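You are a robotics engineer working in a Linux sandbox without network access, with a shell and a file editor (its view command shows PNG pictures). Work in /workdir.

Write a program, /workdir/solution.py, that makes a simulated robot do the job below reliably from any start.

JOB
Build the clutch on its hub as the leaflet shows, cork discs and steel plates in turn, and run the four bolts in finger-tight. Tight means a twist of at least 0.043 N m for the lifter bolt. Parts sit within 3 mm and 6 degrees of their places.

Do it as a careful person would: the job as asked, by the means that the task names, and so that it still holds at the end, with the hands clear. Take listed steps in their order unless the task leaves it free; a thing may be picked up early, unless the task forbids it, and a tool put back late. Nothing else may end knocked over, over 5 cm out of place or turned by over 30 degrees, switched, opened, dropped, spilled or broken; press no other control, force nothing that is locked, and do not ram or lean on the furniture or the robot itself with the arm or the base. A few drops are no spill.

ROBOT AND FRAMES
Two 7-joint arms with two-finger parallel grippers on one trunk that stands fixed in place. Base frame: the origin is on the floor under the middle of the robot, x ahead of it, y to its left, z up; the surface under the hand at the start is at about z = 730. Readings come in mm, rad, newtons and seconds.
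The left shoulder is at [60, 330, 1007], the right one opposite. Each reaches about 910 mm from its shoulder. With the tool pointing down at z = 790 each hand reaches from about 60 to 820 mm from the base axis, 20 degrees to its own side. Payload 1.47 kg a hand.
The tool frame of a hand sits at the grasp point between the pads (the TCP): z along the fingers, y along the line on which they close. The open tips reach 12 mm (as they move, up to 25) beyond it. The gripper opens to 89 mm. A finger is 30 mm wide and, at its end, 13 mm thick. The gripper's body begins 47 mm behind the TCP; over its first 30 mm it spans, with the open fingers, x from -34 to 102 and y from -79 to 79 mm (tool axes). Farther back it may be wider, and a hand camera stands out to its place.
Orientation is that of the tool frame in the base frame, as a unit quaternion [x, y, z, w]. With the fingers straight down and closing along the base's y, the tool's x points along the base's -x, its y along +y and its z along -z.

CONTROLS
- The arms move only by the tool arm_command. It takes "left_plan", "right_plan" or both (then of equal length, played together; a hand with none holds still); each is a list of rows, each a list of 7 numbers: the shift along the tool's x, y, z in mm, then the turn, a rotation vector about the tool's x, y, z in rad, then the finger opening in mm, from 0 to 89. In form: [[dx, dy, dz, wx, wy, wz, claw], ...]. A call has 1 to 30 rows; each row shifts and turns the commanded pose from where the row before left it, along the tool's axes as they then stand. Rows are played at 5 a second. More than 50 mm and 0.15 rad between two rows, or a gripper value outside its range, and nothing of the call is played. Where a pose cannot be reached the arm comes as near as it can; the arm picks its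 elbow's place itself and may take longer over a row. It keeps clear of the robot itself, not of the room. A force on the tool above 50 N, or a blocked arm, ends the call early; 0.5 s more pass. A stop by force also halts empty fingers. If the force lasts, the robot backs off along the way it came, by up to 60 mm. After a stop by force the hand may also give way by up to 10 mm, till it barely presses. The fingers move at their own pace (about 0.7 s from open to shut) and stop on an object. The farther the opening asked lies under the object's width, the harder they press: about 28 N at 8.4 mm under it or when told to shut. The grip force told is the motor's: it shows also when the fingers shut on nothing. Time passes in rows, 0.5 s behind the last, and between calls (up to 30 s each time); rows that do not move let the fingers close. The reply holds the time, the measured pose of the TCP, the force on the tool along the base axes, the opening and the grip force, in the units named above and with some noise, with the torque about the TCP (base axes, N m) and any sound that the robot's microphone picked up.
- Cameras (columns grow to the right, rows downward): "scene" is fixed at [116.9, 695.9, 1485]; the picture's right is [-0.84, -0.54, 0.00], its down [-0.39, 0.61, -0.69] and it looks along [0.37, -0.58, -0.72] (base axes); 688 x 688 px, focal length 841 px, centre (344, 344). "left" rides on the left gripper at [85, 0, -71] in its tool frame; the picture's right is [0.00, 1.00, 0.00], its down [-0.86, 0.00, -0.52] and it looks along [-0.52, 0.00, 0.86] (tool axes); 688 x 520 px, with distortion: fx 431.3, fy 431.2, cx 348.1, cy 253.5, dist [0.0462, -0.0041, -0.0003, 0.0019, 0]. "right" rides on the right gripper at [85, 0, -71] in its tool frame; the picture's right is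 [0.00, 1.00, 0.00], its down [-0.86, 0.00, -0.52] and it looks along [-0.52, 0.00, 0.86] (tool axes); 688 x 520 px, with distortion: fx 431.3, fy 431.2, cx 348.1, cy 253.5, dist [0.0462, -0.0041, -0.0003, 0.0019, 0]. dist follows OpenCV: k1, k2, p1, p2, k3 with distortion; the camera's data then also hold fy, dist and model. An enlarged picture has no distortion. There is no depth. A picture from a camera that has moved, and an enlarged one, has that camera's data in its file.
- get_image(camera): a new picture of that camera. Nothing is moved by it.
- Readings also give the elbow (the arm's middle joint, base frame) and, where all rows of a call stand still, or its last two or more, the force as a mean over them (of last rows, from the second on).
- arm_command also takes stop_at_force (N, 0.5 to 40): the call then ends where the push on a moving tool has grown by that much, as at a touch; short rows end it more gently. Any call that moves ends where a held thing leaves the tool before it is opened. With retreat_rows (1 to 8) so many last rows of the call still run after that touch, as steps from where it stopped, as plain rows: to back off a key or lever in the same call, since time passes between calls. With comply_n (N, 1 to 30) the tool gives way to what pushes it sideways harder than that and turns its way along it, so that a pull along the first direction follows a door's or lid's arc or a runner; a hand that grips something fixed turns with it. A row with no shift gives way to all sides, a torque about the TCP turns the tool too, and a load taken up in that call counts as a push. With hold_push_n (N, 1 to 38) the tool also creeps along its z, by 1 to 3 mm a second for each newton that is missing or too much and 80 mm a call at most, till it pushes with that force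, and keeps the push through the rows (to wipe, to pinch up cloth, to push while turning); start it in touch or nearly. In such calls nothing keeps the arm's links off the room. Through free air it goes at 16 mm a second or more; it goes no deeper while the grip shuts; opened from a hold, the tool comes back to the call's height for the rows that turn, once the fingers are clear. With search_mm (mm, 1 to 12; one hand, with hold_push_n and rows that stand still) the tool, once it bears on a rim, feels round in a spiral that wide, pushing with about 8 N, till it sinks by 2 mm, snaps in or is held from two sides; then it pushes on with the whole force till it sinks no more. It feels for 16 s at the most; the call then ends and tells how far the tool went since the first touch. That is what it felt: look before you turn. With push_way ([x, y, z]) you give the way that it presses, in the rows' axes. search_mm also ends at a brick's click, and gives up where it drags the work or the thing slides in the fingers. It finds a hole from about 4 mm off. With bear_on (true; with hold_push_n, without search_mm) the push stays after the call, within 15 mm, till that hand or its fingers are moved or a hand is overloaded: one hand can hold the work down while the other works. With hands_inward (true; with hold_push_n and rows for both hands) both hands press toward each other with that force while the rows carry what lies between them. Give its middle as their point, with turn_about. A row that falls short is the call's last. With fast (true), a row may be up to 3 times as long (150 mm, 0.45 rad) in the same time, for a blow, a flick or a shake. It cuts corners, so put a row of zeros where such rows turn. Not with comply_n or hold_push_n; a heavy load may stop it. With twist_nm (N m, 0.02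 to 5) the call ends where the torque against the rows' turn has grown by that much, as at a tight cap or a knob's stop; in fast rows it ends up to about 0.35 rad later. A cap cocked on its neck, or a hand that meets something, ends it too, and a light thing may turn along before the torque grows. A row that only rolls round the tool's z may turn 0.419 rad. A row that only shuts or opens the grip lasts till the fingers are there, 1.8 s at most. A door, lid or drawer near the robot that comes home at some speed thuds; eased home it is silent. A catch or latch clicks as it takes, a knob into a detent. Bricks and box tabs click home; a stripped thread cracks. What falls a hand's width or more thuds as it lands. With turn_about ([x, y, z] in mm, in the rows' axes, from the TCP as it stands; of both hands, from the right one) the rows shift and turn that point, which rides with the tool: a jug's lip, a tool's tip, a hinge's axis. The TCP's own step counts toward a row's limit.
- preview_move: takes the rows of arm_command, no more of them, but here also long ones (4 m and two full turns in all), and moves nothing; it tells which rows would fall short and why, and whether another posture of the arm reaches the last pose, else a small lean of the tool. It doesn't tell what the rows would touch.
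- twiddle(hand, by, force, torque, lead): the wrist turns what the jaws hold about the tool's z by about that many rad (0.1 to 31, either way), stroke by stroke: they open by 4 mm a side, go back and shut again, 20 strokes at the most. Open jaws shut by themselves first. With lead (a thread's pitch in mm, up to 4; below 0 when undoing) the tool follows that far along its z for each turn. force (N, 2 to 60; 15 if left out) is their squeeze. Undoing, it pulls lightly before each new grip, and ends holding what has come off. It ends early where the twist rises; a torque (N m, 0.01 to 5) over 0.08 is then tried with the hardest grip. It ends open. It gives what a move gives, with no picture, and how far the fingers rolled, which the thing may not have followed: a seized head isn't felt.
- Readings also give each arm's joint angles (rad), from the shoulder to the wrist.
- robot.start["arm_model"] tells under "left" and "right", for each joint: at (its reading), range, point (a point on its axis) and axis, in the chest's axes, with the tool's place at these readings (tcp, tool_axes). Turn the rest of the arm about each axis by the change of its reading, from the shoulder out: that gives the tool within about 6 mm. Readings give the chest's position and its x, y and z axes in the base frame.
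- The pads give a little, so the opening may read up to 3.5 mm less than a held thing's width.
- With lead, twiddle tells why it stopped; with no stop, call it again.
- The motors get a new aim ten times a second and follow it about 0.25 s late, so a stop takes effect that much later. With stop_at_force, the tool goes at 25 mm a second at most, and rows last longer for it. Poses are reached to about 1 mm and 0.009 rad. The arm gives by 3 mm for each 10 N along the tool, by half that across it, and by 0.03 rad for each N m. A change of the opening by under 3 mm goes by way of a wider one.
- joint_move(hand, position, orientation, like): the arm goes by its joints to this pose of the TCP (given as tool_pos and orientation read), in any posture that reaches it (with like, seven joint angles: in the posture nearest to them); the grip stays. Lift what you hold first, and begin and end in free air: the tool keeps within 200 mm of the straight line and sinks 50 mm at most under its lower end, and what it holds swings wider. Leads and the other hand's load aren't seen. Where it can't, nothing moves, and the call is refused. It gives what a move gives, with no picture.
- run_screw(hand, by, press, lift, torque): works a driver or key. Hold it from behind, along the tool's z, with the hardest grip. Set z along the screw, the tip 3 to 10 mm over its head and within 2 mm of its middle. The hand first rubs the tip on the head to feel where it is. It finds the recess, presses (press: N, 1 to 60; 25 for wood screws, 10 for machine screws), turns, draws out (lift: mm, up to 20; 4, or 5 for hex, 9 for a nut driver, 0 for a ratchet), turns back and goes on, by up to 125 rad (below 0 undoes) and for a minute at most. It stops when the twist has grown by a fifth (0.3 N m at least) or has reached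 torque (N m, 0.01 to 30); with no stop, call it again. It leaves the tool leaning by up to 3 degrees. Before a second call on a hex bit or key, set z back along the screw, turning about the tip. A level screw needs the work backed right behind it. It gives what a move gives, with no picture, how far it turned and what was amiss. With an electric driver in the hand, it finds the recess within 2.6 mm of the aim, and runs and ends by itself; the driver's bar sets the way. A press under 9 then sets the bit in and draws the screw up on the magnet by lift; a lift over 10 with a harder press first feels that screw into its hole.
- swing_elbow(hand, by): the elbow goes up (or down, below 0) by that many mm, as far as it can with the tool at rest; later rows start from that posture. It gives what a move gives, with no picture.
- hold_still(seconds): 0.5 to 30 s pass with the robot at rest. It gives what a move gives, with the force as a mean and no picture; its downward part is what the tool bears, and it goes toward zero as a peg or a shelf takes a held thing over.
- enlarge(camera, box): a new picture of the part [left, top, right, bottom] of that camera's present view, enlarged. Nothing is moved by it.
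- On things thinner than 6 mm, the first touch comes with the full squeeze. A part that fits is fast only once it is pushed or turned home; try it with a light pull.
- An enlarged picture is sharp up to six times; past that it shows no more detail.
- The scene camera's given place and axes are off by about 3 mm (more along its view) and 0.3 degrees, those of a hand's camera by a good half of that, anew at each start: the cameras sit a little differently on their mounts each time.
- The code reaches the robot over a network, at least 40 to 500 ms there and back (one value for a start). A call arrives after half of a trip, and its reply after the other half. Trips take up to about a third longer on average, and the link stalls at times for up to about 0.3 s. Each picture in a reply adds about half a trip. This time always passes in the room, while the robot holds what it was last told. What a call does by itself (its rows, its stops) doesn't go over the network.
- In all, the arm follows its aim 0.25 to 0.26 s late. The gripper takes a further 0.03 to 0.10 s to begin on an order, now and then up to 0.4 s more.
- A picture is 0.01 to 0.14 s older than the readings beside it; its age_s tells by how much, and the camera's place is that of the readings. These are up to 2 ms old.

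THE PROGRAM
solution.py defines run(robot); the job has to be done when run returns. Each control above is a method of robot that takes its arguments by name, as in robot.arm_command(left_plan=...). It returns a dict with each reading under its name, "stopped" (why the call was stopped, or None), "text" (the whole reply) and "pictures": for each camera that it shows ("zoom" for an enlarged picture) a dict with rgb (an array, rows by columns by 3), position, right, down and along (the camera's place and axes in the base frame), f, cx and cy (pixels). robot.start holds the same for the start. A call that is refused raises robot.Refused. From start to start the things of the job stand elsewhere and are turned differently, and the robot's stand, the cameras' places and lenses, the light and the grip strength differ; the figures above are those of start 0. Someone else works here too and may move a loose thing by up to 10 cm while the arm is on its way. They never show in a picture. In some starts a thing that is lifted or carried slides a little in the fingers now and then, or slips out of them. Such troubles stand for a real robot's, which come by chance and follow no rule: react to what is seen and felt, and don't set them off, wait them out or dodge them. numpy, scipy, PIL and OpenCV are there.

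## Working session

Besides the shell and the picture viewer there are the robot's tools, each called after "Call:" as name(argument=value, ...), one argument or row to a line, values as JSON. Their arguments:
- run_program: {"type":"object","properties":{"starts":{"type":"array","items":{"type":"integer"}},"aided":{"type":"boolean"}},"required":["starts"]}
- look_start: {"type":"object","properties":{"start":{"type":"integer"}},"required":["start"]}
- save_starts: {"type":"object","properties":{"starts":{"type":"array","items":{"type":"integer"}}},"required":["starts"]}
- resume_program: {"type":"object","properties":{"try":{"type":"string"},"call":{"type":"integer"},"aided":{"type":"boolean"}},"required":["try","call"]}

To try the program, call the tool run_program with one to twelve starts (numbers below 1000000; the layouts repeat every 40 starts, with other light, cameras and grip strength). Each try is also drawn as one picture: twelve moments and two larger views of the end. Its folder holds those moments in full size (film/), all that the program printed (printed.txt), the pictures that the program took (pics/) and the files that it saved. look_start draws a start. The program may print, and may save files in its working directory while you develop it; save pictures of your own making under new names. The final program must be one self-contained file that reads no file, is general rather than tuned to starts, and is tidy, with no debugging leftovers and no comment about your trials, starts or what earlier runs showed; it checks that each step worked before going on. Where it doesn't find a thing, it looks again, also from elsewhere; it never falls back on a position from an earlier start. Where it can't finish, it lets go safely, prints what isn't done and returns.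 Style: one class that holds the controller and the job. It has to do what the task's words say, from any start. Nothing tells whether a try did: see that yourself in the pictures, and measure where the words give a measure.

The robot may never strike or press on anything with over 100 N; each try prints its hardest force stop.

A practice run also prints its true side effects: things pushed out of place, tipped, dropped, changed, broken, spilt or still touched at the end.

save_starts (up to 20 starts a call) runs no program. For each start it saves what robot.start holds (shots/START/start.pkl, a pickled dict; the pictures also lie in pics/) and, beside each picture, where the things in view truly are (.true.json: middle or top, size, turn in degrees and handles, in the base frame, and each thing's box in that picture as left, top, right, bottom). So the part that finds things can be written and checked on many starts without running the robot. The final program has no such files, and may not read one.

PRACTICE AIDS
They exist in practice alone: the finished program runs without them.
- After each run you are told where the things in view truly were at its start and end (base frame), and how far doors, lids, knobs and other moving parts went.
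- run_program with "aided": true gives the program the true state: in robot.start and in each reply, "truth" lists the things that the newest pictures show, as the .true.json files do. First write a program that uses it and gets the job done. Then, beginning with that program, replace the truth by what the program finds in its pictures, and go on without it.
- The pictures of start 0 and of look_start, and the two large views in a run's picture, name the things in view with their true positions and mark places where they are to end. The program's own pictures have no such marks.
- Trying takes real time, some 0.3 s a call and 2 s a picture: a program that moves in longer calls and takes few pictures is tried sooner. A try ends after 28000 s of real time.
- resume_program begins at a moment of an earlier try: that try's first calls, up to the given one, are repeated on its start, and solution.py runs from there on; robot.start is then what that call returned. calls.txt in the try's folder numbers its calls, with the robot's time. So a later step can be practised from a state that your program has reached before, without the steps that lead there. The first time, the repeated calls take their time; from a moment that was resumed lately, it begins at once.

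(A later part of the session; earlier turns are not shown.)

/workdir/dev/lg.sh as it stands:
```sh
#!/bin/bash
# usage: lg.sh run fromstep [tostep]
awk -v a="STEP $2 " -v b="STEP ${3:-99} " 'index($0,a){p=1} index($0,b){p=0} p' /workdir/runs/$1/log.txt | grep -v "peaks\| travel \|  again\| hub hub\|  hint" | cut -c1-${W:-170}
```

Call:
run_program(
  starts=[200,204,212,217,221,222,224,229,232,235,236,237],
)

```text
start 200: the program ran to its end; ended at 1712 s after 882 calls; force stops 0; side effects: none; picture: runs/073_start200/film.png
truly, at the start (base frame, mm): cork clutch disc middle [474.0, 383.0, 744.0], turned 106.0 degrees; steel clutch plate middle [481.0, -411.0, 741.0], turned -176.0 degrees; cork clutch disc middle [396.0, 196.0, 744.0], turned 178.0 degrees; steel clutch plate middle [370.0, -107.0, 738.0], turned -40.0 degrees; cork clutch disc middle [597.0, 356.0, 741.0], turned -44.0 degrees; steel clutch plate middle [563.0, -309.0, 741.0], turned -100.0 degrees; cork clutch disc middle [503.0, 240.0, 744.0], turned -172.0 degrees; gold pressure plate middle [418.0, -262.0, 749.0], turned 74.0 degrees; blue coil spring middle [515.0, -84.0, 741.0], turned -16.0 degrees; blue coil spring middle [641.0, -110.0, 747.0], turned 123.0 degrees; blue coil spring middle [672.0, 117.0, 741.0], turned -106.0 degrees; blue coil spring middle [618.0, 57.0, 747.0], turned -165.0 degrees; star plate middle [493.0, 38.0, 743.0], turned 93.0 degrees; lifter bolt middle [718.0, -95.0, 741.0], turned 109.0 degrees; lifter bolt middle [332.0, 50.0, 741.0], turned 38.0 degrees; lifter bolt middle [709.0, -281.0, 741.0], turned 83.0 degrees
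truly, at the end (base frame, mm): cork clutch disc middle [430.0, -25.0, 775.0], turned 90.0 degrees; steel clutch plate middle [430.0, -25.0, 778.0], turned -89.0 degrees; cork clutch disc middle [430.0, -25.0, 766.0], turned 150.0 degrees; steel clutch plate middle [430.0, -25.0, 769.0], turned 0.0 degrees; cork clutch disc middle [430.0, -25.0, 780.0], turned -119.0 degrees; steel clutch plate middle [430.0, -25.0, 773.0], turned -90.0 degrees; cork clutch disc middle [430.0, -24.0, 771.0], turned 150.0 degrees; gold pressure plate middle [430.0, -25.0, 788.0], turned 89.0 degrees; blue coil spring middle [446.0, -10.0, 795.0], turned -33.0 degrees; blue coil spring middle [416.0, -10.0, 795.0], turned 172.0 degrees; blue coil spring middle [446.0, -40.0, 795.0], turned -134.0 degrees; blue coil spring middle [415.0, -40.0, 795.0], turned -180.0 degrees; star plate middle [431.0, -25.0, 810.0], turned 90.0 degrees; lifter bolt middle [415.0, -40.0, 809.0], turned -110.0 degrees; lifter bolt middle [445.0, -10.0, 809.0], turned -124.0 degrees; lifter bolt middle [445.0, -40.0, 809.0], turned -72.0 degrees
The clutch is built and its four bolts are finger-tight.

start 204: the program ran to its end; ended at 1457 s after 818 calls; force stops 0; side effects: none; picture: runs/073_start204/film.png
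truly, at the start (base frame, mm): cork clutch disc middle [384.0, 368.0, 741.0], turned -100.0 degrees; steel clutch plate middle [567.0, -282.0, 744.0], turned -158.0 degrees; cork clutch disc middle [371.0, 77.0, 741.0], turned 89.0 degrees; steel clutch plate middle [543.0, -406.0, 744.0], turned 46.0 degrees; cork clutch disc middle [640.0, 357.0, 741.0], turned -73.0 degrees; steel clutch plate middle [431.0, -322.0, 744.0], turned 144.0 degrees; cork clutch disc middle [539.0, 291.0, 743.0], turned 21.0 degrees; gold pressure plate middle [380.0, -123.0, 746.0], turned 117.0 degrees; blue coil spring middle [654.0, 42.0, 747.0], turned 126.0 degrees; blue coil spring middle [539.0, 39.0, 747.0], turned 51.0 degrees; blue coil spring middle [518.0, -125.0, 741.0], turned 71.0 degrees; blue coil spring middle [655.0, -11.0, 747.0], turned -105.0 degrees; star plate middle [412.0, 184.0, 744.0], turned 88.0 degrees; lifter bolt middle [679.0, -143.0, 741.0], turned 132.0 degrees; lifter bolt middle [687.0, 199.0, 741.0], turned -57.0 degrees; lifter bolt middle [474.0, -129.0, 741.0], turned -83.0 degrees
truly, at the end (base frame, mm): cork clutch disc middle [431.0, -25.0, 771.0], turned -150.0 degrees; steel clutch plate middle [430.0, -26.0, 778.0], turned -150.0 degrees; cork clutch disc middle [430.0, -26.0, 766.0], turned 61.0 degrees; steel clutch plate middle [431.0, -25.0, 773.0], turned 59.0 degrees; cork clutch disc middle [430.0, -25.0, 775.0], turned -90.0 degrees; steel clutch plate middle [431.0, -25.0, 769.0], turned 150.0 degrees; cork clutch disc middle [429.0, -25.0, 780.0], turned 30.0 degrees; gold pressure plate middle [430.0, -25.0, 788.0], turned 90.0 degrees; blue coil spring middle [445.0, -41.0, 795.0], turned 135.0 degrees; blue coil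 spring middle [446.0, -10.0, 795.0], turned 37.0 degrees; blue coil spring middle [416.0, -41.0, 795.0], turned 66.0 degrees; blue coil spring middle [415.0, -10.0, 795.0], turned -91.0 degrees; star plate middle [429.0, -26.0, 810.0], turned -91.0 degrees; lifter bolt middle [445.0, -40.0, 809.0], turned -173.0 degrees; lifter bolt middle [415.0, -10.0, 809.0], turned 21.0 degrees; lifter bolt middle [445.0, -10.0, 810.0], turned -75.0 degrees
The clutch is built and its four bolts are finger-tight.

start 212: the program ran to its end; ended at 2584 s after 1252 calls; force stops 0; side effects: none; picture: runs/073_start212/film.png
truly, at the start (base frame, mm): cork clutch disc middle [403.0, 189.0, 741.0], turned 101.0 degrees; steel clutch plate middle [636.0, -570.0, 744.0], turned -126.0 degrees; cork clutch disc middle [417.0, 47.0, 741.0], turned 10.0 degrees; steel clutch plate middle [398.0, -197.0, 740.0], turned -101.0 degrees; cork clutch disc middle [525.0, 171.0, 744.0], turned -41.0 degrees; steel clutch plate middle [396.0, -433.0, 738.0], turned -56.0 degrees; cork clutch disc middle [606.0, 37.0, 744.0], turned -51.0 degrees; gold pressure plate middle [432.0, -257.0, 750.0], turned 7.0 degrees; blue coil spring middle [769.0, 22.0, 741.0], turned -174.0 degrees; blue coil spring middle [671.0, -114.0, 747.0], turned 103.0 degrees; blue coil spring middle [750.0, -160.0, 741.0], turned -44.0 degrees; blue coil spring middle [532.0, -274.0, 741.0], turned -154.0 degrees; star plate middle [505.0, 11.0, 747.0], turned 167.0 degrees; lifter bolt middle [508.0, -135.0, 749.0], turned 139.0 degrees; lifter bolt middle [573.0, -227.0, 741.0], turned -144.0 degrees; lifter bolt middle [436.0, -73.0, 741.0], turned -31.0 degrees
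truly, at the end (base frame, mm): cork clutch disc middle [480.0, -175.0, 780.0], turned 120.0 degrees; steel clutch plate middle [479.0, -175.0, 778.0], turned -91.0 degrees; cork clutch disc middle [480.0, -175.0, 766.0], turned -3.0 degrees; steel clutch plate middle [479.0, -175.0, 773.0], turned -92.0 degrees; cork clutch disc middle [479.0, -175.0, 775.0], turned -62.0 degrees; steel clutch plate middle [479.0, -175.0, 769.0], turned 58.0 degrees; cork clutch disc middle [479.0, -175.0, 771.0], turned -62.0 degrees; gold pressure plate middle [480.0, -174.0, 788.0], turned 0.0 degrees; blue coil spring middle [494.0, -190.0, 795.0], turned 164.0 degrees; blue coil spring middle [466.0, -190.0, 795.0], turned 104.0 degrees; blue coil spring middle [465.0, -161.0, 795.0], turned -15.0 degrees; blue coil spring middle [495.0, -161.0, 795.0], turned -138.0 degrees; star plate middle [479.0, -174.0, 810.0], turned -180.0 degrees; lifter bolt middle [495.0, -190.0, 809.0], turned 157.0 degrees; lifter bolt middle [495.0, -160.0, 809.0], turned -25.0 degrees; lifter bolt middle [465.0, -190.0, 809.0], turned 125.0 degrees
The clutch is built and its four bolts are finger-tight.

start 217: the program ran to its end; ended at 1773 s after 848 calls; force stops 0; side effects: none; picture: runs/073_start217/film.png
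truly, at the start (base frame, mm): cork clutch disc middle [342.0, 261.0, 744.0], turned -124.0 degrees; steel clutch plate middle [356.0, -303.0, 744.0], turned 40.0 degrees; cork clutch disc middle [300.0, 147.0, 741.0], turned -86.0 degrees; steel clutch plate middle [342.0, -173.0, 740.0], turned -8.0 degrees; cork clutch disc middle [467.0, 258.0, 744.0], turned -19.0 degrees; steel clutch plate middle [358.0, -466.0, 740.0], turned 57.0 degrees; cork clutch disc middle [522.0, 114.0, 744.0], turned 130.0 degrees; gold pressure plate middle [444.0, -228.0, 748.0], turned -136.0 degrees; blue coil spring middle [608.0, -154.0, 747.0], turned -162.0 degrees; blue coil spring middle [664.0, 178.0, 741.0], turned 1.0 degrees; blue coil spring middle [375.0, -33.0, 749.0], turned -49.0 degrees; blue coil spring middle [637.0, -206.0, 741.0], turned -40.0 degrees; star plate middle [583.0, 191.0, 738.0], turned -89.0 degrees; lifter bolt middle [281.0, -78.0, 741.0], turned 121.0 degrees; lifter bolt middle [598.0, -50.0, 746.0], turned -7.0 degrees; lifter bolt middle [309.0, -5.0, 741.0], turned 107.0 degrees
truly, at the end (base frame, mm): cork clutch disc middle [379.0, -75.0, 775.0], turned 150.0 degrees; steel clutch plate middle [381.0, -75.0, 773.0], turned 90.0 degrees; cork clutch disc middle [380.0, -75.0, 766.0], turned -150.0 degrees; steel clutch plate middle [380.0, -75.0, 769.0], turned -30.0 degrees; cork clutch disc middle [381.0, -74.0, 780.0], turned -90.0 degrees; steel clutch plate middle [381.0, -75.0, 778.0], turned 59.0 degrees; cork clutch disc middle [380.0, -75.0, 771.0], turned 120.0 degrees; gold pressure plate middle [380.0, -75.0, 788.0], turned -90.0 degrees; blue coil spring middle [396.0, -59.0, 795.0], turned -137.0 degrees; blue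 coil spring middle [366.0, -59.0, 795.0], turned -55.0 degrees; blue coil spring middle [396.0, -89.0, 795.0], turned -100.0 degrees; blue coil spring middle [365.0, -90.0, 795.0], turned 6.0 degrees; star plate middle [381.0, -75.0, 810.0], turned -180.0 degrees; lifter bolt middle [395.0, -60.0, 809.0], turned 153.0 degrees; lifter bolt middle [365.0, -60.0, 809.0], turned 127.0 degrees; lifter bolt middle [365.0, -90.0, 809.0], turned -120.0 degrees
The clutch is built and its four bolts are finger-tight.

start 221: the program ran to its end; ended at 1392 s after 819 calls; force stops 0; side effects: none; picture: runs/073_start221/film.png
truly, at the start (base frame, mm): cork clutch disc middle [463.0, 275.0, 739.0], turned -93.0 degrees; steel clutch plate middle [694.0, -298.0, 739.0], turned 175.0 degrees; cork clutch disc middle [541.0, 164.0, 744.0], turned -143.0 degrees; steel clutch plate middle [531.0, -347.0, 744.0], turned 78.0 degrees; cork clutch disc middle [671.0, 361.0, 743.0], turned 50.0 degrees; steel clutch plate middle [662.0, -275.0, 745.0], turned -25.0 degrees; cork clutch disc middle [709.0, 196.0, 742.0], turned -142.0 degrees; gold pressure plate middle [529.0, -186.0, 747.0], turned 1.0 degrees; blue coil spring middle [650.0, -117.0, 747.0], turned 18.0 degrees; blue coil spring middle [807.0, 43.0, 741.0], turned 5.0 degrees; blue coil spring middle [496.0, -44.0, 749.0], turned -56.0 degrees; blue coil spring middle [798.0, -152.0, 741.0], turned 55.0 degrees; star plate middle [425.0, -338.0, 745.0], turned -44.0 degrees; lifter bolt middle [641.0, -58.0, 746.0], turned -3.0 degrees; lifter bolt middle [755.0, -85.0, 746.0], turned 54.0 degrees; lifter bolt middle [436.0, -21.0, 741.0], turned -51.0 degrees
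truly, at the end (base frame, mm): cork clutch disc middle [530.0, -25.0, 775.0], turned -150.0 degrees; steel clutch plate middle [530.0, -26.0, 773.0], turned -180.0 degrees; cork clutch disc middle [530.0, -25.0, 766.0], turned -150.0 degrees; cork clutch disc middle [529.0, -25.0, 780.0], turned -30.0 degrees; steel clutch plate middle [530.0, -25.0, 769.0], turned 30.0 degrees; cork clutch disc middle [529.0, -25.0, 771.0], turned -180.0 degrees; gold pressure plate middle [530.0, -26.0, 788.0], turned 0.0 degrees; blue coil spring middle [544.0, -11.0, 795.0], turned 31.0 degrees; blue coil spring middle [515.0, -41.0, 795.0], turned 20.0 degrees; blue coil spring middle [545.0, -40.0, 795.0], turned -33.0 degrees; blue coil spring middle [515.0, -11.0, 795.0], turned 43.0 degrees; star plate middle [531.0, -25.0, 810.0], turned 90.0 degrees; lifter bolt middle [515.0, -40.0, 809.0], turned -178.0 degrees; lifter bolt middle [545.0, -40.0, 809.0], turned -106.0 degrees; lifter bolt middle [545.0, -10.0, 809.0], turned 83.0 degrees; lifter bolt middle [515.0, -10.0, 809.0], turned -56.0 degrees
The clutch is built and its four bolts are finger-tight.

start 222: the program ran to its end; ended at 1478 s after 846 calls; force stops 0; side effects: none; picture: runs/073_start222/film.png
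truly, at the start (base frame, mm): cork clutch disc middle [348.0, 194.0, 744.0], turned -15.0 degrees; steel clutch plate middle [406.0, -289.0, 744.0], turned -27.0 degrees; cork clutch disc middle [453.0, 127.0, 744.0], turned -13.0 degrees; steel clutch plate middle [411.0, -270.0, 747.0], turned -62.0 degrees; cork clutch disc middle [458.0, 343.0, 739.0], turned -173.0 degrees; steel clutch plate middle [417.0, -294.0, 745.0], turned -12.0 degrees; cork clutch disc middle [681.0, 254.0, 731.0], turned -155.0 degrees; gold pressure plate middle [477.0, -481.0, 744.0], turned 132.0 degrees; blue coil spring middle [622.0, -224.0, 741.0], turned 28.0 degrees; blue coil spring middle [450.0, -105.0, 741.0], turned 109.0 degrees; blue coil spring middle [299.0, -158.0, 741.0], turned 146.0 degrees; blue coil spring middle [646.0, -405.0, 741.0], turned 107.0 degrees; star plate middle [589.0, 25.0, 740.0], turned -56.0 degrees; lifter bolt middle [448.0, -170.0, 741.0], turned 51.0 degrees; ribbed drain board middle [433.0, 200.0, 736.0], turned -97.0 degrees; ribbed drain board middle [418.0, -341.0, 736.0], turned -91.0 degrees
truly, at the end (base frame, mm): cork clutch disc middle [379.0, -75.0, 771.0], turned -25.0 degrees; steel clutch plate middle [380.0, -76.0, 773.0], turned 1.0 degrees; cork clutch disc middle [380.0, -76.0, 766.0], turned -1.0 degrees; cork clutch disc middle [379.0, -75.0, 775.0], turned 120.0 degrees; steel clutch plate middle [380.0, -76.0, 778.0], turned 30.0 degrees; cork clutch disc middle [380.0, -75.0, 780.0], turned 120.0 degrees; gold pressure plate middle [380.0, -75.0, 788.0], turned -90.0 degrees; blue coil spring middle [365.0, -60.0, 795.0], turned 58.0 degrees; blue coil spring middle [365.0, -90.0, 795.0], turned 109.0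 degrees; blue coil spring middle [395.0, -61.0, 795.0], turned 119.0 degrees; blue coil spring middle [395.0, -90.0, 795.0], turned 156.0 degrees; star plate middle [380.0, -75.0, 810.0], turned 1.0 degrees; lifter bolt middle [395.0, -60.0, 810.0], turned 176.0 degrees; lifter bolt middle [365.0, -60.0, 809.0], turned 163.0 degrees; lifter bolt middle [365.0, -90.0, 809.0], turned 4.0 degrees; lifter bolt middle [395.0, -90.0, 809.0], turned -145.0 degrees
The clutch is built and its four bolts are finger-tight.

start 224: the program ran to its end; ended at 2269 s after 996 calls; force stops 0; side effects: none; picture: runs/073_start224/film.png
truly, at the start (base frame, mm): cork clutch disc middle [429.0, 387.0, 743.0], turned 77.0 degrees; steel clutch plate middle [415.0, -177.0, 741.0], turned 66.0 degrees; cork clutch disc middle [442.0, 164.0, 743.0], turned 166.0 degrees; steel clutch plate middle [419.0, -187.0, 741.0], turned -118.0 degrees; cork clutch disc middle [555.0, 359.0, 744.0], turned 0.0 degrees; steel clutch plate middle [352.0, -382.0, 743.0], turned 130.0 degrees; cork clutch disc middle [566.0, 236.0, 744.0], turned -52.0 degrees; gold pressure plate middle [564.0, -435.0, 745.0], turned -123.0 degrees; blue coil spring middle [397.0, -64.0, 749.0], turned -31.0 degrees; blue coil spring middle [639.0, -237.0, 741.0], turned 149.0 degrees; blue coil spring middle [648.0, -320.0, 741.0], turned -113.0 degrees; blue coil spring middle [705.0, -206.0, 741.0], turned -93.0 degrees; star plate middle [690.0, -20.0, 747.0], turned -46.0 degrees; lifter bolt middle [489.0, 23.0, 749.0], turned -29.0 degrees; lifter bolt middle [530.0, 65.0, 741.0], turned -24.0 degrees; lifter bolt middle [335.0, -13.0, 741.0], turned 80.0 degrees
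truly, at the end (base frame, mm): cork clutch disc middle [430.0, -25.0, 780.0], turned -31.0 degrees; steel clutch plate middle [431.0, -25.0, 773.0], turned 62.0 degrees; cork clutch disc middle [430.0, -25.0, 766.0], turned 151.0 degrees; steel clutch plate middle [430.0, -25.0, 778.0], turned -90.0 degrees; cork clutch disc middle [430.0, -24.0, 775.0], turned 33.0 degrees; steel clutch plate middle [430.0, -25.0, 769.0], turned -179.0 degrees; cork clutch disc middle [430.0, -25.0, 771.0], turned 2.0 degrees; gold pressure plate middle [430.0, -25.0, 788.0], turned 90.0 degrees; blue coil spring middle [446.0, -40.0, 795.0], turned 21.0 degrees; blue coil spring middle [446.0, -10.0, 795.0], turned -170.0 degrees; blue coil spring middle [415.0, -10.0, 795.0], turned -66.0 degrees; blue coil spring middle [415.0, -40.0, 795.0], turned -63.0 degrees; star plate middle [430.0, -26.0, 810.0], turned -90.0 degrees; lifter bolt middle [415.0, -10.0, 809.0], turned 102.0 degrees; lifter bolt middle [415.0, -40.0, 809.0], turned 146.0 degrees; lifter bolt middle [445.0, -40.0, 809.0], turned 143.0 degrees
Not done: 1 of the bolts did not come tight.

start 229: the program ran to its end; ended at 2107 s after 910 calls; force stops 0; side effects: none; picture: runs/073_start229/film.png
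truly, at the start (base frame, mm): steel clutch plate middle [288.0, -390.0, 741.0], turned -40.0 degrees; cork clutch disc middle [380.0, 215.0, 743.0], turned 175.0 degrees; steel clutch plate middle [338.0, -179.0, 742.0], turned 97.0 degrees; cork clutch disc middle [390.0, 411.0, 735.0], turned -7.0 degrees; steel clutch plate middle [275.0, -421.0, 740.0], turned 2.0 degrees; cork clutch disc middle [523.0, 307.0, 741.0], turned 151.0 degrees; gold pressure plate middle [320.0, -291.0, 749.0], turned 177.0 degrees; blue coil spring middle [335.0, 63.0, 741.0], turned -114.0 degrees; blue coil spring middle [519.0, 25.0, 747.0], turned -128.0 degrees; blue coil spring middle [574.0, -220.0, 741.0], turned 173.0 degrees; blue coil spring middle [544.0, 69.0, 747.0], turned 148.0 degrees; star plate middle [409.0, 119.0, 742.0], turned 155.0 degrees; lifter bolt middle [563.0, -177.0, 741.0], turned -39.0 degrees; lifter bolt middle [235.0, -80.0, 741.0], turned 87.0 degrees; lifter bolt middle [237.0, 25.0, 741.0], turned -68.0 degrees; peg board middle [500.0, -25.0, 737.0], turned -90.0 degrees
truly, at the end (base frame, mm): cork clutch disc middle [331.0, -25.0, 775.0], turned -31.0 degrees; cork clutch disc middle [330.0, -25.0, 766.0], turned 90.0 degrees; cork clutch disc middle [330.0, -24.0, 780.0], turned 59.0 degrees; cork clutch disc middle [329.0, -24.0, 771.0], turned 150.0 degrees; gold pressure plate middle [331.0, -25.0, 788.0], turned -90.0 degrees; blue coil spring middle [314.0, -10.0, 795.0], turned -155.0 degrees; blue coil spring middle [344.0, -10.0, 795.0], turned -127.0 degrees; blue coil spring middle [346.0, -40.0, 795.0], turned -178.0 degrees; blue coil spring middle [315.0, -39.0, 795.0], turned 103.0 degrees; star plate middle [329.0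, -25.0, 810.0], turned 179.0 degrees; lifter bolt middle [315.0, -10.0, 809.0], turned 154.0 degrees; lifter bolt middle [315.0, -40.0, 809.0], turned -86.0 degrees; lifter bolt middle [345.0, -10.0, 809.0], turned 62.0 degrees; lifter bolt middle [345.0, -40.0, 809.0], turned -7.0 degrees
The clutch is built and its four bolts are finger-tight.

start 232: the program ran to its end; ended at 2135 s after 972 calls; force stops 0; side effects: none; picture: runs/073_start232/film.png
truly, at the start (base frame, mm): cork clutch disc middle [528.0, 332.0, 735.0], turned -151.0 degrees; steel clutch plate middle [437.0, -480.0, 745.0], turned 102.0 degrees; cork clutch disc middle [449.0, -86.0, 739.0], turned 37.0 degrees; steel clutch plate middle [432.0, -416.0, 744.0], turned -53.0 degrees; cork clutch disc middle [652.0, 229.0, 744.0], turned -117.0 degrees; steel clutch plate middle [634.0, 30.0, 741.0], turned -95.0 degrees; cork clutch disc middle [488.0, 88.0, 743.0], turned 164.0 degrees; gold pressure plate middle [601.0, -369.0, 749.0], turned -39.0 degrees; blue coil spring middle [657.0, -179.0, 747.0], turned 83.0 degrees; blue coil spring middle [759.0, -11.0, 747.0], turned -36.0 degrees; blue coil spring middle [504.0, -217.0, 741.0], turned 55.0 degrees; star plate middle [767.0, -267.0, 734.0], turned -31.0 degrees; lifter bolt middle [587.0, -73.0, 749.0], turned -140.0 degrees; lifter bolt middle [420.0, -189.0, 736.0], turned -103.0 degrees; lifter bolt middle [623.0, -234.0, 741.0], turned -135.0 degrees; lifter bolt middle [777.0, 129.0, 741.0], turned 46.0 degrees
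truly, at the end (base frame, mm): cork clutch disc middle [530.0, -125.0, 780.0], turned 130.0 degrees; steel clutch plate middle [531.0, -125.0, 769.0], turned -179.0 degrees; cork clutch disc middle [531.0, -125.0, 766.0], turned 60.0 degrees; steel clutch plate middle [530.0, -124.0, 778.0], turned 0.0 degrees; cork clutch disc middle [531.0, -124.0, 775.0], turned -120.0 degrees; steel clutch plate middle [530.0, -125.0, 773.0], turned -150.0 degrees; cork clutch disc middle [530.0, -124.0, 771.0], turned 150.0 degrees; gold pressure plate middle [530.0, -125.0, 788.0], turned 2.0 degrees; blue coil spring middle [516.0, -140.0, 795.0], turned 81.0 degrees; blue coil spring middle [515.0, -110.0, 795.0], turned -9.0 degrees; blue coil spring middle [545.0, -140.0, 795.0], turned 9.0 degrees; blue coil spring middle [545.0, -110.0, 795.0], turned 81.0 degrees; star plate middle [530.0, -125.0, 810.0], turned -179.0 degrees; lifter bolt middle [515.0, -140.0, 809.0], turned 134.0 degrees; lifter bolt middle [515.0, -110.0, 809.0], turned -74.0 degrees; lifter bolt middle [545.0, -110.0, 809.0], turned 81.0 degrees
The clutch is built and its four bolts are finger-tight.

start 235: the program ran to its end; ended at 1684 s after 933 calls; force stops 0; side effects: none; picture: runs/073_start235/film.png
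truly, at the start (base frame, mm): cork clutch disc middle [492.0, 209.0, 743.0], turned 151.0 degrees; steel clutch plate middle [464.0, -436.0, 738.0], turned 30.0 degrees; cork clutch disc middle [483.0, 49.0, 737.0], turned 173.0 degrees; steel clutch plate middle [537.0, -138.0, 741.0], turned -21.0 degrees; cork clutch disc middle [742.0, 375.0, 739.0], turned -71.0 degrees; steel clutch plate middle [455.0, 36.0, 739.0], turned -139.0 degrees; cork clutch disc middle [647.0, 219.0, 744.0], turned 54.0 degrees; gold pressure plate middle [533.0, -372.0, 751.0], turned 7.0 degrees; blue coil spring middle [800.0, -169.0, 741.0], turned 61.0 degrees; blue coil spring middle [746.0, -14.0, 747.0], turned -94.0 degrees; blue coil spring middle [649.0, -86.0, 738.0], turned 85.0 degrees; blue coil spring middle [791.0, 108.0, 741.0], turned 14.0 degrees; star plate middle [475.0, -230.0, 744.0], turned -161.0 degrees; lifter bolt middle [429.0, -90.0, 741.0], turned 95.0 degrees; lifter bolt middle [843.0, 260.0, 741.0], turned 34.0 degrees; lifter bolt middle [589.0, 72.0, 741.0], turned 23.0 degrees
truly, at the end (base frame, mm): cork clutch disc middle [530.0, -26.0, 766.0], turned 120.0 degrees; steel clutch plate middle [530.0, -25.0, 778.0], turned 60.0 degrees; cork clutch disc middle [530.0, -25.0, 771.0], turned 152.0 degrees; steel clutch plate middle [530.0, -25.0, 773.0], turned 2.0 degrees; cork clutch disc middle [530.0, -26.0, 780.0], turned -120.0 degrees; steel clutch plate middle [530.0, -25.0, 769.0], turned 152.0 degrees; cork clutch disc middle [529.0, -25.0, 775.0], turned 30.0 degrees; gold pressure plate middle [530.0, -25.0, 788.0], turned 89.0 degrees; blue coil spring middle [516.0, -9.0, 795.0], turned 9.0 degrees; blue coil spring middle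 [544.0, -11.0, 795.0], turned -99.0 degrees; blue coil spring middle [546.0, -40.0, 795.0], turned 34.0 degrees; blue coil spring middle [515.0, -41.0, 795.0], turned -26.0 degrees; star plate middle [530.0, -25.0, 810.0], turned 90.0 degrees; lifter bolt middle [515.0, -10.0, 809.0], turned -84.0 degrees; lifter bolt middle [545.0, -40.0, 809.0], turned 120.0 degrees; lifter bolt middle [545.0, -10.0, 810.0], turned 68.0 degrees
The clutch is built and its four bolts are finger-tight.

start 236: the program ran to its end; ended at 1752 s after 929 calls; force stops 0; side effects: none; picture: runs/073_start236/film.png
truly, at the start (base frame, mm): cork clutch disc middle [431.0, 5.0, 738.0], turned 87.0 degrees; steel clutch plate middle [410.0, 104.0, 742.0], turned -74.0 degrees; cork clutch disc middle [324.0, 348.0, 741.0], turned -28.0 degrees; steel clutch plate middle [307.0, -461.0, 740.0], turned -85.0 degrees; cork clutch disc middle [414.0, 257.0, 743.0], turned -30.0 degrees; steel clutch plate middle [364.0, -273.0, 744.0], turned 138.0 degrees; cork clutch disc middle [495.0, 165.0, 744.0], turned -43.0 degrees; gold pressure plate middle [443.0, -488.0, 745.0], turned -180.0 degrees; blue coil spring middle [569.0, -101.0, 747.0], turned 142.0 degrees; blue coil spring middle [283.0, -45.0, 741.0], turned -95.0 degrees; blue coil spring middle [625.0, 212.0, 741.0], turned 175.0 degrees; blue coil spring middle [618.0, 138.0, 741.0], turned 56.0 degrees; star plate middle [482.0, -220.0, 739.0], turned 2.0 degrees; lifter bolt middle [610.0, 287.0, 741.0], turned 106.0 degrees; lifter bolt middle [622.0, -255.0, 741.0], turned 111.0 degrees; lifter bolt middle [287.0, 6.0, 741.0], turned 171.0 degrees
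truly, at the end (base frame, mm): cork clutch disc middle [380.0, -75.0, 771.0], turned 32.0 degrees; steel clutch plate middle [380.0, -74.0, 773.0], turned -119.0 degrees; cork clutch disc middle [380.0, -75.0, 780.0], turned -120.0 degrees; steel clutch plate middle [380.0, -75.0, 778.0], turned 30.0 degrees; cork clutch disc middle [380.0, -75.0, 775.0], turned -30.0 degrees; steel clutch plate middle [380.0, -75.0, 769.0], turned 152.0 degrees; cork clutch disc middle [381.0, -75.0, 766.0], turned -60.0 degrees; gold pressure plate middle [380.0, -75.0, 788.0], turned -90.0 degrees; blue coil spring middle [365.0, -90.0, 795.0], turned 156.0 degrees; blue coil spring middle [395.0, -59.0, 795.0], turned -91.0 degrees; blue coil spring middle [395.0, -91.0, 795.0], turned 149.0 degrees; blue coil spring middle [365.0, -61.0, 795.0], turned 13.0 degrees; star plate middle [381.0, -76.0, 810.0], turned -90.0 degrees; lifter bolt middle [365.0, -60.0, 809.0], turned 140.0 degrees; lifter bolt middle [365.0, -90.0, 809.0], turned -49.0 degrees; lifter bolt middle [395.0, -60.0, 809.0], turned -41.0 degrees
The clutch is built and its four bolts are finger-tight.

start 237: the program ran to its end; ended at 1774 s after 846 calls; force stops 0; side effects: none; picture: runs/073_start237/film.png
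truly, at the start (base frame, mm): cork clutch disc middle [282.0, 169.0, 744.0], turned -96.0 degrees; steel clutch plate middle [336.0, -121.0, 741.0], turned -108.0 degrees; cork clutch disc middle [415.0, 106.0, 741.0], turned 149.0 degrees; steel clutch plate middle [308.0, -121.0, 740.0], turned -31.0 degrees; cork clutch disc middle [483.0, 380.0, 740.0], turned -43.0 degrees; steel clutch plate middle [311.0, -407.0, 742.0], turned 123.0 degrees; cork clutch disc middle [523.0, 186.0, 741.0], turned -16.0 degrees; gold pressure plate middle [558.0, -392.0, 744.0], turned 176.0 degrees; blue coil spring middle [428.0, -99.0, 741.0], turned 14.0 degrees; blue coil spring middle [534.0, -30.0, 747.0], turned 3.0 degrees; blue coil spring middle [451.0, -35.0, 747.0], turned 80.0 degrees; blue coil spring middle [237.0, 55.0, 741.0], turned 94.0 degrees; star plate middle [302.0, -259.0, 746.0], turned 18.0 degrees; lifter bolt middle [224.0, 18.0, 741.0], turned -94.0 degrees; lifter bolt middle [289.0, 40.0, 749.0], turned 76.0 degrees; lifter bolt middle [612.0, -218.0, 741.0], turned -46.0 degrees
truly, at the end (base frame, mm): cork clutch disc middle [331.0, -25.0, 766.0], turned -90.0 degrees; steel clutch plate middle [330.0, -25.0, 769.0], turned -119.0 degrees; cork clutch disc middle [330.0, -25.0, 775.0], turned 120.0 degrees; steel clutch plate middle [329.0, -25.0, 773.0], turned -29.0 degrees; cork clutch disc middle [330.0, -25.0, 780.0], turned -90.0 degrees; steel clutch plate middle [330.0, -24.0, 778.0], turned 60.0 degrees; cork clutch disc middle [330.0, -25.0, 771.0], turned -59.0 degrees; gold pressure plate middle [330.0, -25.0, 788.0], turned 179.0 degrees; blue coil spring middle [315.0, -40.0, 795.0], turned 12.0 degrees; blue coil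 spring middle [346.0, -40.0, 795.0], turned 65.0 degrees; blue coil spring middle [345.0, -10.0, 795.0], turned 61.0 degrees; blue coil spring middle [316.0, -9.0, 795.0], turned 120.0 degrees; star plate middle [330.0, -25.0, 810.0], turned 90.0 degrees; lifter bolt middle [315.0, -40.0, 809.0], turned 24.0 degrees; lifter bolt middle [315.0, -10.0, 809.0], turned -153.0 degrees; lifter bolt middle [345.0, -40.0, 809.0], turned -174.0 degrees
The clutch is built and its four bolts are finger-tight.
```

```bash
cd /workdir; W=170 dev/lg.sh 073_start224 13 | tail -120
```

```text
[856/378] HEIGHT 62.3 hex 4.1 [1.16 0.15 0.32] 1741.2
[858/379]   bolt bolt [414.81 -10.66 800.07] tilt 0.3 yaw 166.1 sc 0.72 [-14.85  14.94  61.69] hub sc 0.77
[858/379] HEIGHT 61.7 hex -13.9 [ 0.51 -0.46 -0.52] 1749.6
[860/380]   bolt bolt [414.41 -10.87 800.14] tilt 0.8 yaw 152.3 sc 0.71 [-14.82  15.01  61.89] hub sc 0.67
[860/380] HEIGHT 61.9 hex -27.7 [-0.03 -0.32 -0.73] 1767.0
[862/381]   bolt bolt [415.3  -10.33 799.68] tilt 0.8 yaw 129.4 sc 0.69 [-14.74  15.04  61.49] hub sc 0.69
[862/381] HEIGHT 61.5 hex 9.4 [ 1.22  0.3  -0.58] 1784.3
[864/382]   bolt bolt [414.76 -10.78 799.22] tilt 0.9 yaw 125.9 sc 0.66 [-14.83  15.01  60.95] hub sc 0.70
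[864/382] HEIGHT 61.0 hex 5.9 [-0.68 -0.32  0.06] 1797.4
[866/383]   bolt bolt [414.78 -10.82 798.88] tilt 0.7 yaw 96.2 sc 0.71 [-14.79  15.04  60.65] hub sc 0.69
[866/383] HEIGHT 60.6 hex -23.8 [ 0.67 -0.01  0.42] 1810.3
[868/384]   bolt bolt [414.02 -10.57 798.7 ] tilt 1.1 yaw 83.3 sc 0.67 [-14.82  15.06  60.42] hub sc 0.69
[868/384] HEIGHT 60.4 hex 23.3 [-0.4  -0.28 -0.33] 1823.1
[870/385]   bolt bolt [414.09 -10.4  798.06] tilt 0.9 yaw 67.6 sc 0.61 [-14.84  15.03  59.81] hub sc 0.71
[870/385] HEIGHT 59.8 hex 7.6 [-0.3   0.04 -1.02] 1835.5
[871/385] arm_command STOP stopped in row 14 (right hand): the torque grew by the amount asked
[874/386]   bolt bolt [414.02  -9.57 797.71] tilt 0.8 yaw 73.3 sc 0.60 [-14.88  14.88  59.34] hub sc 0.77
[874/386] HEIGHT 59.3 hex 13.3 [0.84 0.96 0.02] 1843.5
[875/386] arm_command STOP stopped in row 6 (right hand): the torque grew by the amount asked
[878/387]   bolt bolt [414.13 -10.96 797.55] tilt 0.6 yaw 71.7 sc 0.56 [-14.86  14.83  59.17] hub sc 0.79
[878/387] HEIGHT 59.2 hex 11.7 [-0.36 -0.16 -0.42] 1849.5
[879/387] STEP 16 bolt 1851.2 cpu 196 wall 2497 {'joint_move': 221.5, 'arm_command': 1143.1, 'enlarge': 642.9, 'hold_still': 48.6}
[881/387] inspect right [ 395.15 -247.39  745.09] 250.0 (90, 75, 62)
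[883/389] GONE bolt [ 394.34 -247.54  734.92] tilt 4.7 yaw -30.2 sc 0.00
[885/391] NEW bolt [ 497.89 -255.67  734.02] tilt 74.3 yaw -149.7 sc 0.81
[886/391] inspect right [ 395.15 -247.39  745.09] 390.0 (90, 75, 62)
[889/393] inspect right [ 487.48 -251.05  736.61] 250.0 (90, 75, 62)
[891/395] grip left bolt cost 8.1 room 13.1 final at [ 484.88 -252.27  740.02] tilt 74 below 5.0 width 13.5 clash 0.2 z [ 0.77 -0.18 -0.62]
[898/397]   close in [ 0.   -0.46  0.08] depth 4.9 of 5.0 aside 0.4 push 0.7
[899/397]   shut 13.7 21.3 [-0.6, -0.6, 0.8]
[901/398]   load sc 0.80 slid [-0.09  2.64 -0.06 -2.41 -0.52 -0.81] opening 13.7 21.1
[901/398] turns [(20.2, 68.1), (20.2, 68.1), (20.3, 68.1), (20.3, 68.1)]
[901/398] carry left [464.4  -39.19 857.5 ]
[904/399]   load sc 0.95 slid [ 0.12 -0.6   0.08  1.68  0.47  0.25] opening 13.7 21.1
[904/399]   miss [ 0.99  2.59 -0.01  1.52 -0.62 -0.95] hub [-1.15 -1.48  0.36] sc 0.47 F [-0.5, 0.6, 0.0]
[906/400]   load sc 0.99 slid [ 0.1  -0.08 -0.05  0.36  0.16  0.3 ] opening 13.7 21.1
[906/400]   miss [ 1.55  0.97  0.53  0.31 -0.31 -0.39] hub [-1.69 -1.43  0.58] sc 0.43 F [0.1, -0.1, 0.5]
[908/401]   load sc 1.01 slid [ 0.06 -0.02 -0.06  0.09 -0.02  0.17] opening 13.7 20.9
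[908/401]   miss [-0.06  0.45  0.3   0.08  0.1  -0.17] hub [-0.65 -1.93  0.17] sc 0.52 F [0.4, -0.3, -0.3]
[909/401] arm_command STOP stopped in row 6 (left hand): touch
[910/401] arm_command STOP stopped in row 2 (left hand): it sank and bears again, or is held from two sides
[910/401] the left tool went since the first touch: [3.4, -0.2, -5.3] | stopped in row 2 (left hand): it sank and bears again, or is held from two sides; the commanded po
[910/401]   sank 7.5 of 8.5 [0.3, -0.2, 0.8]
[913/402]   load sc 1.02 slid [ 0.01 -0.17 -0.12  0.5  -0.02  0.04] opening 13.7 21.0
[913/402]   miss [ 0.86  1.07 -0.44  0.35  0.05 -0.21] hub [-0.77 -0.83  0.28] sc 0.40 F [0.4, 0.4, -0.4]
[915/403]   load sc 1.02 slid [ 0.03 -0.01 -0.02  0.06  0.06 -0.01] opening 13.7 20.8
[915/403]   miss [-0.19  0.85 -0.32  0.27 -0.02 -0.14] hub [-0.94 -1.28  0.29] sc 0.36 F [0.5, -0.8, 0.5]
[917/404]   load sc 1.00 slid [ 0.02 -0.01 -0.02  0.02  0.01  0.07] opening 13.7 21.0
[917/404]   miss [ 1.01  0.52 -0.64  0.21 -0.   -0.  ] hub [-1.82 -1.16  0.5 ] sc 0.30 F [-0.2, 0.1, 0.6]
[919/405]   load sc 1.01 slid [ 0.03  0.01 -0.02 -0.    0.02 -0.06] opening 13.7 20.7
[919/405]   miss [ 1.49  0.8  -1.41  0.23  0.04  0.08] hub [-2.22 -1.09  0.81] sc 0.35 F [0.3, 0.0, 0.5]
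[921/406]   load sc 1.01 slid [ 0.   -0.    0.   -0.02 -0.05  0.04] opening 13.7 21.0
[921/406]   miss [-0.19 -0.24 -1.63  0.19  0.1   0.03] hub [-1.05 -1.13  0.36] sc 0.43 F [0.2, 0.0, 0.1]
[922/406] arm_command STOP stopped in row 5 (left hand): touch
[923/406] arm_command STOP stopped in row 2 (left hand): it sank and bears again, or is held from two sides
[923/406] the left tool went since the first touch: [3.5, 0.2, -5.4] | stopped in row 2 (left hand): it sank and bears again, or is held from two sides; the commanded pos
[923/406]   sank 6.8 of 8.5 [0.7, -1.5, 1.4]
[926/407]   load sc 1.01 slid [ 0.08 -0.07 -0.2   0.28  0.02  0.1 ] opening 13.7 20.8
[926/407]   miss [ 0.91  0.84  0.78  0.24  0.11 -0.11] hub [ 0.01 -1.02  0.06] sc 0.48 F [-0.4, -0.7, -0.2]
[928/408]   load sc 1.01 slid [ 0.09 -0.   -0.08  0.04  0.02  0.06] opening 13.7 21.0
[928/408]   miss [ 1.13  1.09  0.5  -0.07 -0.08  0.07] hub [-0.35 -1.59  0.14] sc 0.59 F [0.4, 0.3, 0.0]
[930/409]   load sc 1.00 slid [ 0.02 -0.   -0.02 -0.   -0.04 -0.04] opening 13.7 20.7
[930/409]   miss [-0.13  0.35  0.16 -0.06 -0.03  0.14] hub [-0.75 -1.4   0.26] sc 0.59 F [0.0, -0.5, 0.6]
[931/409] arm_command STOP stopped in row 6 (left hand): touch
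[932/409] arm_command STOP stopped in row 2 (left hand): it sank and bears again, or is held from two sides
[932/409] the left tool went since the first touch: [2.2, -0.1, -5.1] | stopped in row 2 (left hand): it sank and bears again, or is held from two sides; the commanded po
[932/409]   sank 8.3 of 8.5 [1.3, 0.0, 0.7]
[940/410]   bolt bolt [445.35 -39.91 805.85] tilt 0.5 yaw -160.7 sc 0.60 [ 14.81 -14.75  67.45] hub sc 0.73
[940/410] HEIGHT 67.4 hex 19.3 [  0.76  -0.26 -10.12] 1943.5
[942/411]   bolt bolt [445.01 -39.86 805.51] tilt 0.2 yaw -162.6 sc 0.69 [ 14.88 -14.82  67.04] hub sc 0.80
[942/411] HEIGHT 67.0 hex 17.4 [-1.15 -0.66 -0.65] 1945.8
[944/412]   bolt bolt [445.1  -39.95 805.23] tilt 0.3 yaw -176.5 sc 0.66 [ 14.91 -14.82  66.96] hub sc 0.73
[944/412] HEIGHT 67.0 hex 3.5 [ 0.47  0.14 -1.47] 1963.1
[946/413]   bolt bolt [445.24 -39.75 804.73] tilt 0.5 yaw 168.9 sc 0.67 [ 14.94 -14.86  66.32] hub sc 0.79
[946/413] HEIGHT 66.3 hex -11.1 [ 0.46  0.43 -1.66] 1980.4
[948/414]   bolt bolt [444.65 -40.85 804.67] tilt 0.4 yaw 158.9 sc 0.67 [ 14.94 -14.82  66.38] hub sc 0.72
[948/414] HEIGHT 66.4 hex -21.1 [-0.03 -0.62 -0.71] 1997.6
[950/415]   bolt bolt [445.13 -39.95 803.98] tilt 0.3 yaw 141.2 sc 0.68 [ 14.99 -14.78  65.52] hub sc 0.79
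[950/415] HEIGHT 65.5 hex 21.2 [-0.35  0.72 -0.39] 2014.9
[952/416]   bolt bolt [445.09 -40.11 803.38] tilt 0.3 yaw 123.3 sc 0.67 [ 14.89 -14.87  65.02] hub sc 0.81
[952/416] HEIGHT 65.0 hex 3.3 [-0.04  0.32 -0.98] 2031.9
[954/417]   bolt bolt [445.66 -40.4  803.15] tilt 0.4 yaw 110.1 sc 0.67 [ 15.01 -14.85  64.71] hub sc 0.82
[954/417] HEIGHT 64.7 hex -9.9 [ 0.98  0.36 -0.09] 2049.3
[956/418]   bolt bolt [445.51 -39.88 802.53] tilt 0.3 yaw 96.7 sc 0.69 [ 14.94 -14.84  64.3 ] hub sc 0.82
[956/418] HEIGHT 64.3 hex -23.3 [-0.45 -0.31 -0.86] 2061.9
[958/419]   bolt bolt [444.09 -39.03 801.88] tilt 0.4 yaw 80.5 sc 0.69 [ 14.8  -14.86  63.75] hub sc 0.80
[958/419] HEIGHT 63.7 hex 20.5 [-0.77 -0.32 -0.05] 2074.4
[960/420]   bolt bolt [445.66 -40.7  802.28] tilt 0.4 yaw 52.6 sc 0.68 [ 14.88 -14.86  64.06] hub sc 0.75
[960/420] HEIGHT 64.1 hex -7.4 [ 0.54  0.11 -0.46] 2091.8
[962/421]   bolt bolt [445.59 -40.42 802.67] tilt 1.1 yaw 37.2 sc 0.69 [ 14.91 -14.72  64.44] hub sc 0.72
[962/421] HEIGHT 64.4 hex -22.8 [ 0.26 -0.83  0.45] 2109.1
[964/422]   bolt bolt [444.7  -39.75 801.31] tilt 0.3 yaw 16.4 sc 0.66 [ 14.88 -14.79  63.  ] hub sc 0.79
[964/422] HEIGHT 63.0 hex 16.4 [-0.67  0.14  0.05] 2121.4
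[966/423]   bolt bolt [445.78 -41.08 801.38] tilt 1.1 yaw 20.9 sc 0.60 [ 14.98 -14.75  63.06] hub sc 0.78
[966/423] HEIGHT 63.1 hex 20.9 [ 0.76 -0.55  0.11] 2138.2
[968/424]   bolt bolt [445.24 -39.8  800.81] tilt 0.6 yaw 41.8 sc 0.63 [ 14.84 -14.81  62.59] hub sc 0.77
[968/424] HEIGHT 62.6 hex -18.2 [-0.83  0.21 -0.37] 2155.6
[970/425]   bolt bolt [445.29 -40.53 800.69] tilt 0.5 yaw 35.9 sc 0.69 [ 14.93 -14.73  62.56] hub sc 0.77
[970/425] HEIGHT 62.6 hex -24.1 [-0.29 -0.19 -0.04] 2169.0
[972/426]   bolt bolt [444.51 -40.34 799.94] tilt 0.4 yaw 16.2 sc 0.71 [ 14.83 -14.82  61.72] hub sc 0.78
[972/426] HEIGHT 61.7 hex 16.2 [-0.4   0.93 -0.84] 2177.3
[974/427]   bolt bolt [444.93 -40.05 800.  ] tilt 0.7 yaw 7.6 sc 0.67 [ 14.91 -14.74  61.87] hub sc 0.76
[974/427] HEIGHT 61.9 hex 7.6 [ 0.08 -0.62 -1.23] 2189.8
[976/428]   bolt bolt [444.91 -39.4  799.34] tilt 0.6 yaw -8.0 sc 0.66 [ 14.96 -14.76  61.32] hub sc 0.75
[976/428] HEIGHT 61.3 hex -8.0 [-0.5   1.16 -0.08] 2202.2
[978/429]   bolt bolt [444.98 -40.38 798.81] tilt 0.6 yaw -20.5 sc 0.66 [ 14.94 -14.83  60.64] hub sc 0.80
[978/429] HEIGHT 60.6 hex -20.5 [ 0.46 -0.75  0.11] 2214.8
[980/430]   bolt bolt [445.85 -41.53 798.59] tilt 0.9 yaw -24.5 sc 0.68 [ 14.97 -14.9   60.26] hub sc 0.83
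[980/430] HEIGHT 60.3 hex -24.5 [ 1.43 -1.66 -0.18] 2232.1
[982/431]   bolt bolt [444.89 -40.49 797.69] tilt 0.3 yaw -38.8 sc 0.65 [ 14.89 -14.86  59.51] hub sc 0.82
[982/431] HEIGHT 59.5 hex 21.2 [-0.68  0.37 -0.34] 2244.7
[983/431] arm_command STOP stopped in row 5 (right hand): the torque grew by the amount asked
[986/432]   bolt bolt [445.13 -40.61 798.24] tilt 0.5 yaw -55.4 sc 0.66 [ 14.95 -14.77  59.96] hub sc 0.77
[986/432] HEIGHT 60.0 hex 4.6 [ 0.   -0.14 -0.22] 2254.2
[987/432] arm_command STOP stopped in row 5 (right hand): the torque grew by the amount asked
[990/433]   bolt bolt [445.24 -40.05 797.99] tilt 0.7 yaw -62.2 sc 0.63 [ 14.92 -14.81  59.75] hub sc 0.80
[990/433] HEIGHT 59.7 hex -2.2 [0.52 0.26 0.39] 2259.2
[991/433] arm_command STOP stopped in row 5 (right hand): the torque grew by the amount asked
[994/434]   bolt bolt [444.88 -40.9  798.31] tilt 0.8 yaw -65.3 sc 0.64 [ 14.81 -14.76  60.03] hub sc 0.78
[994/434] HEIGHT 60.0 hex -5.3 [-0.6  -1.16  0.31] 2264.6
```

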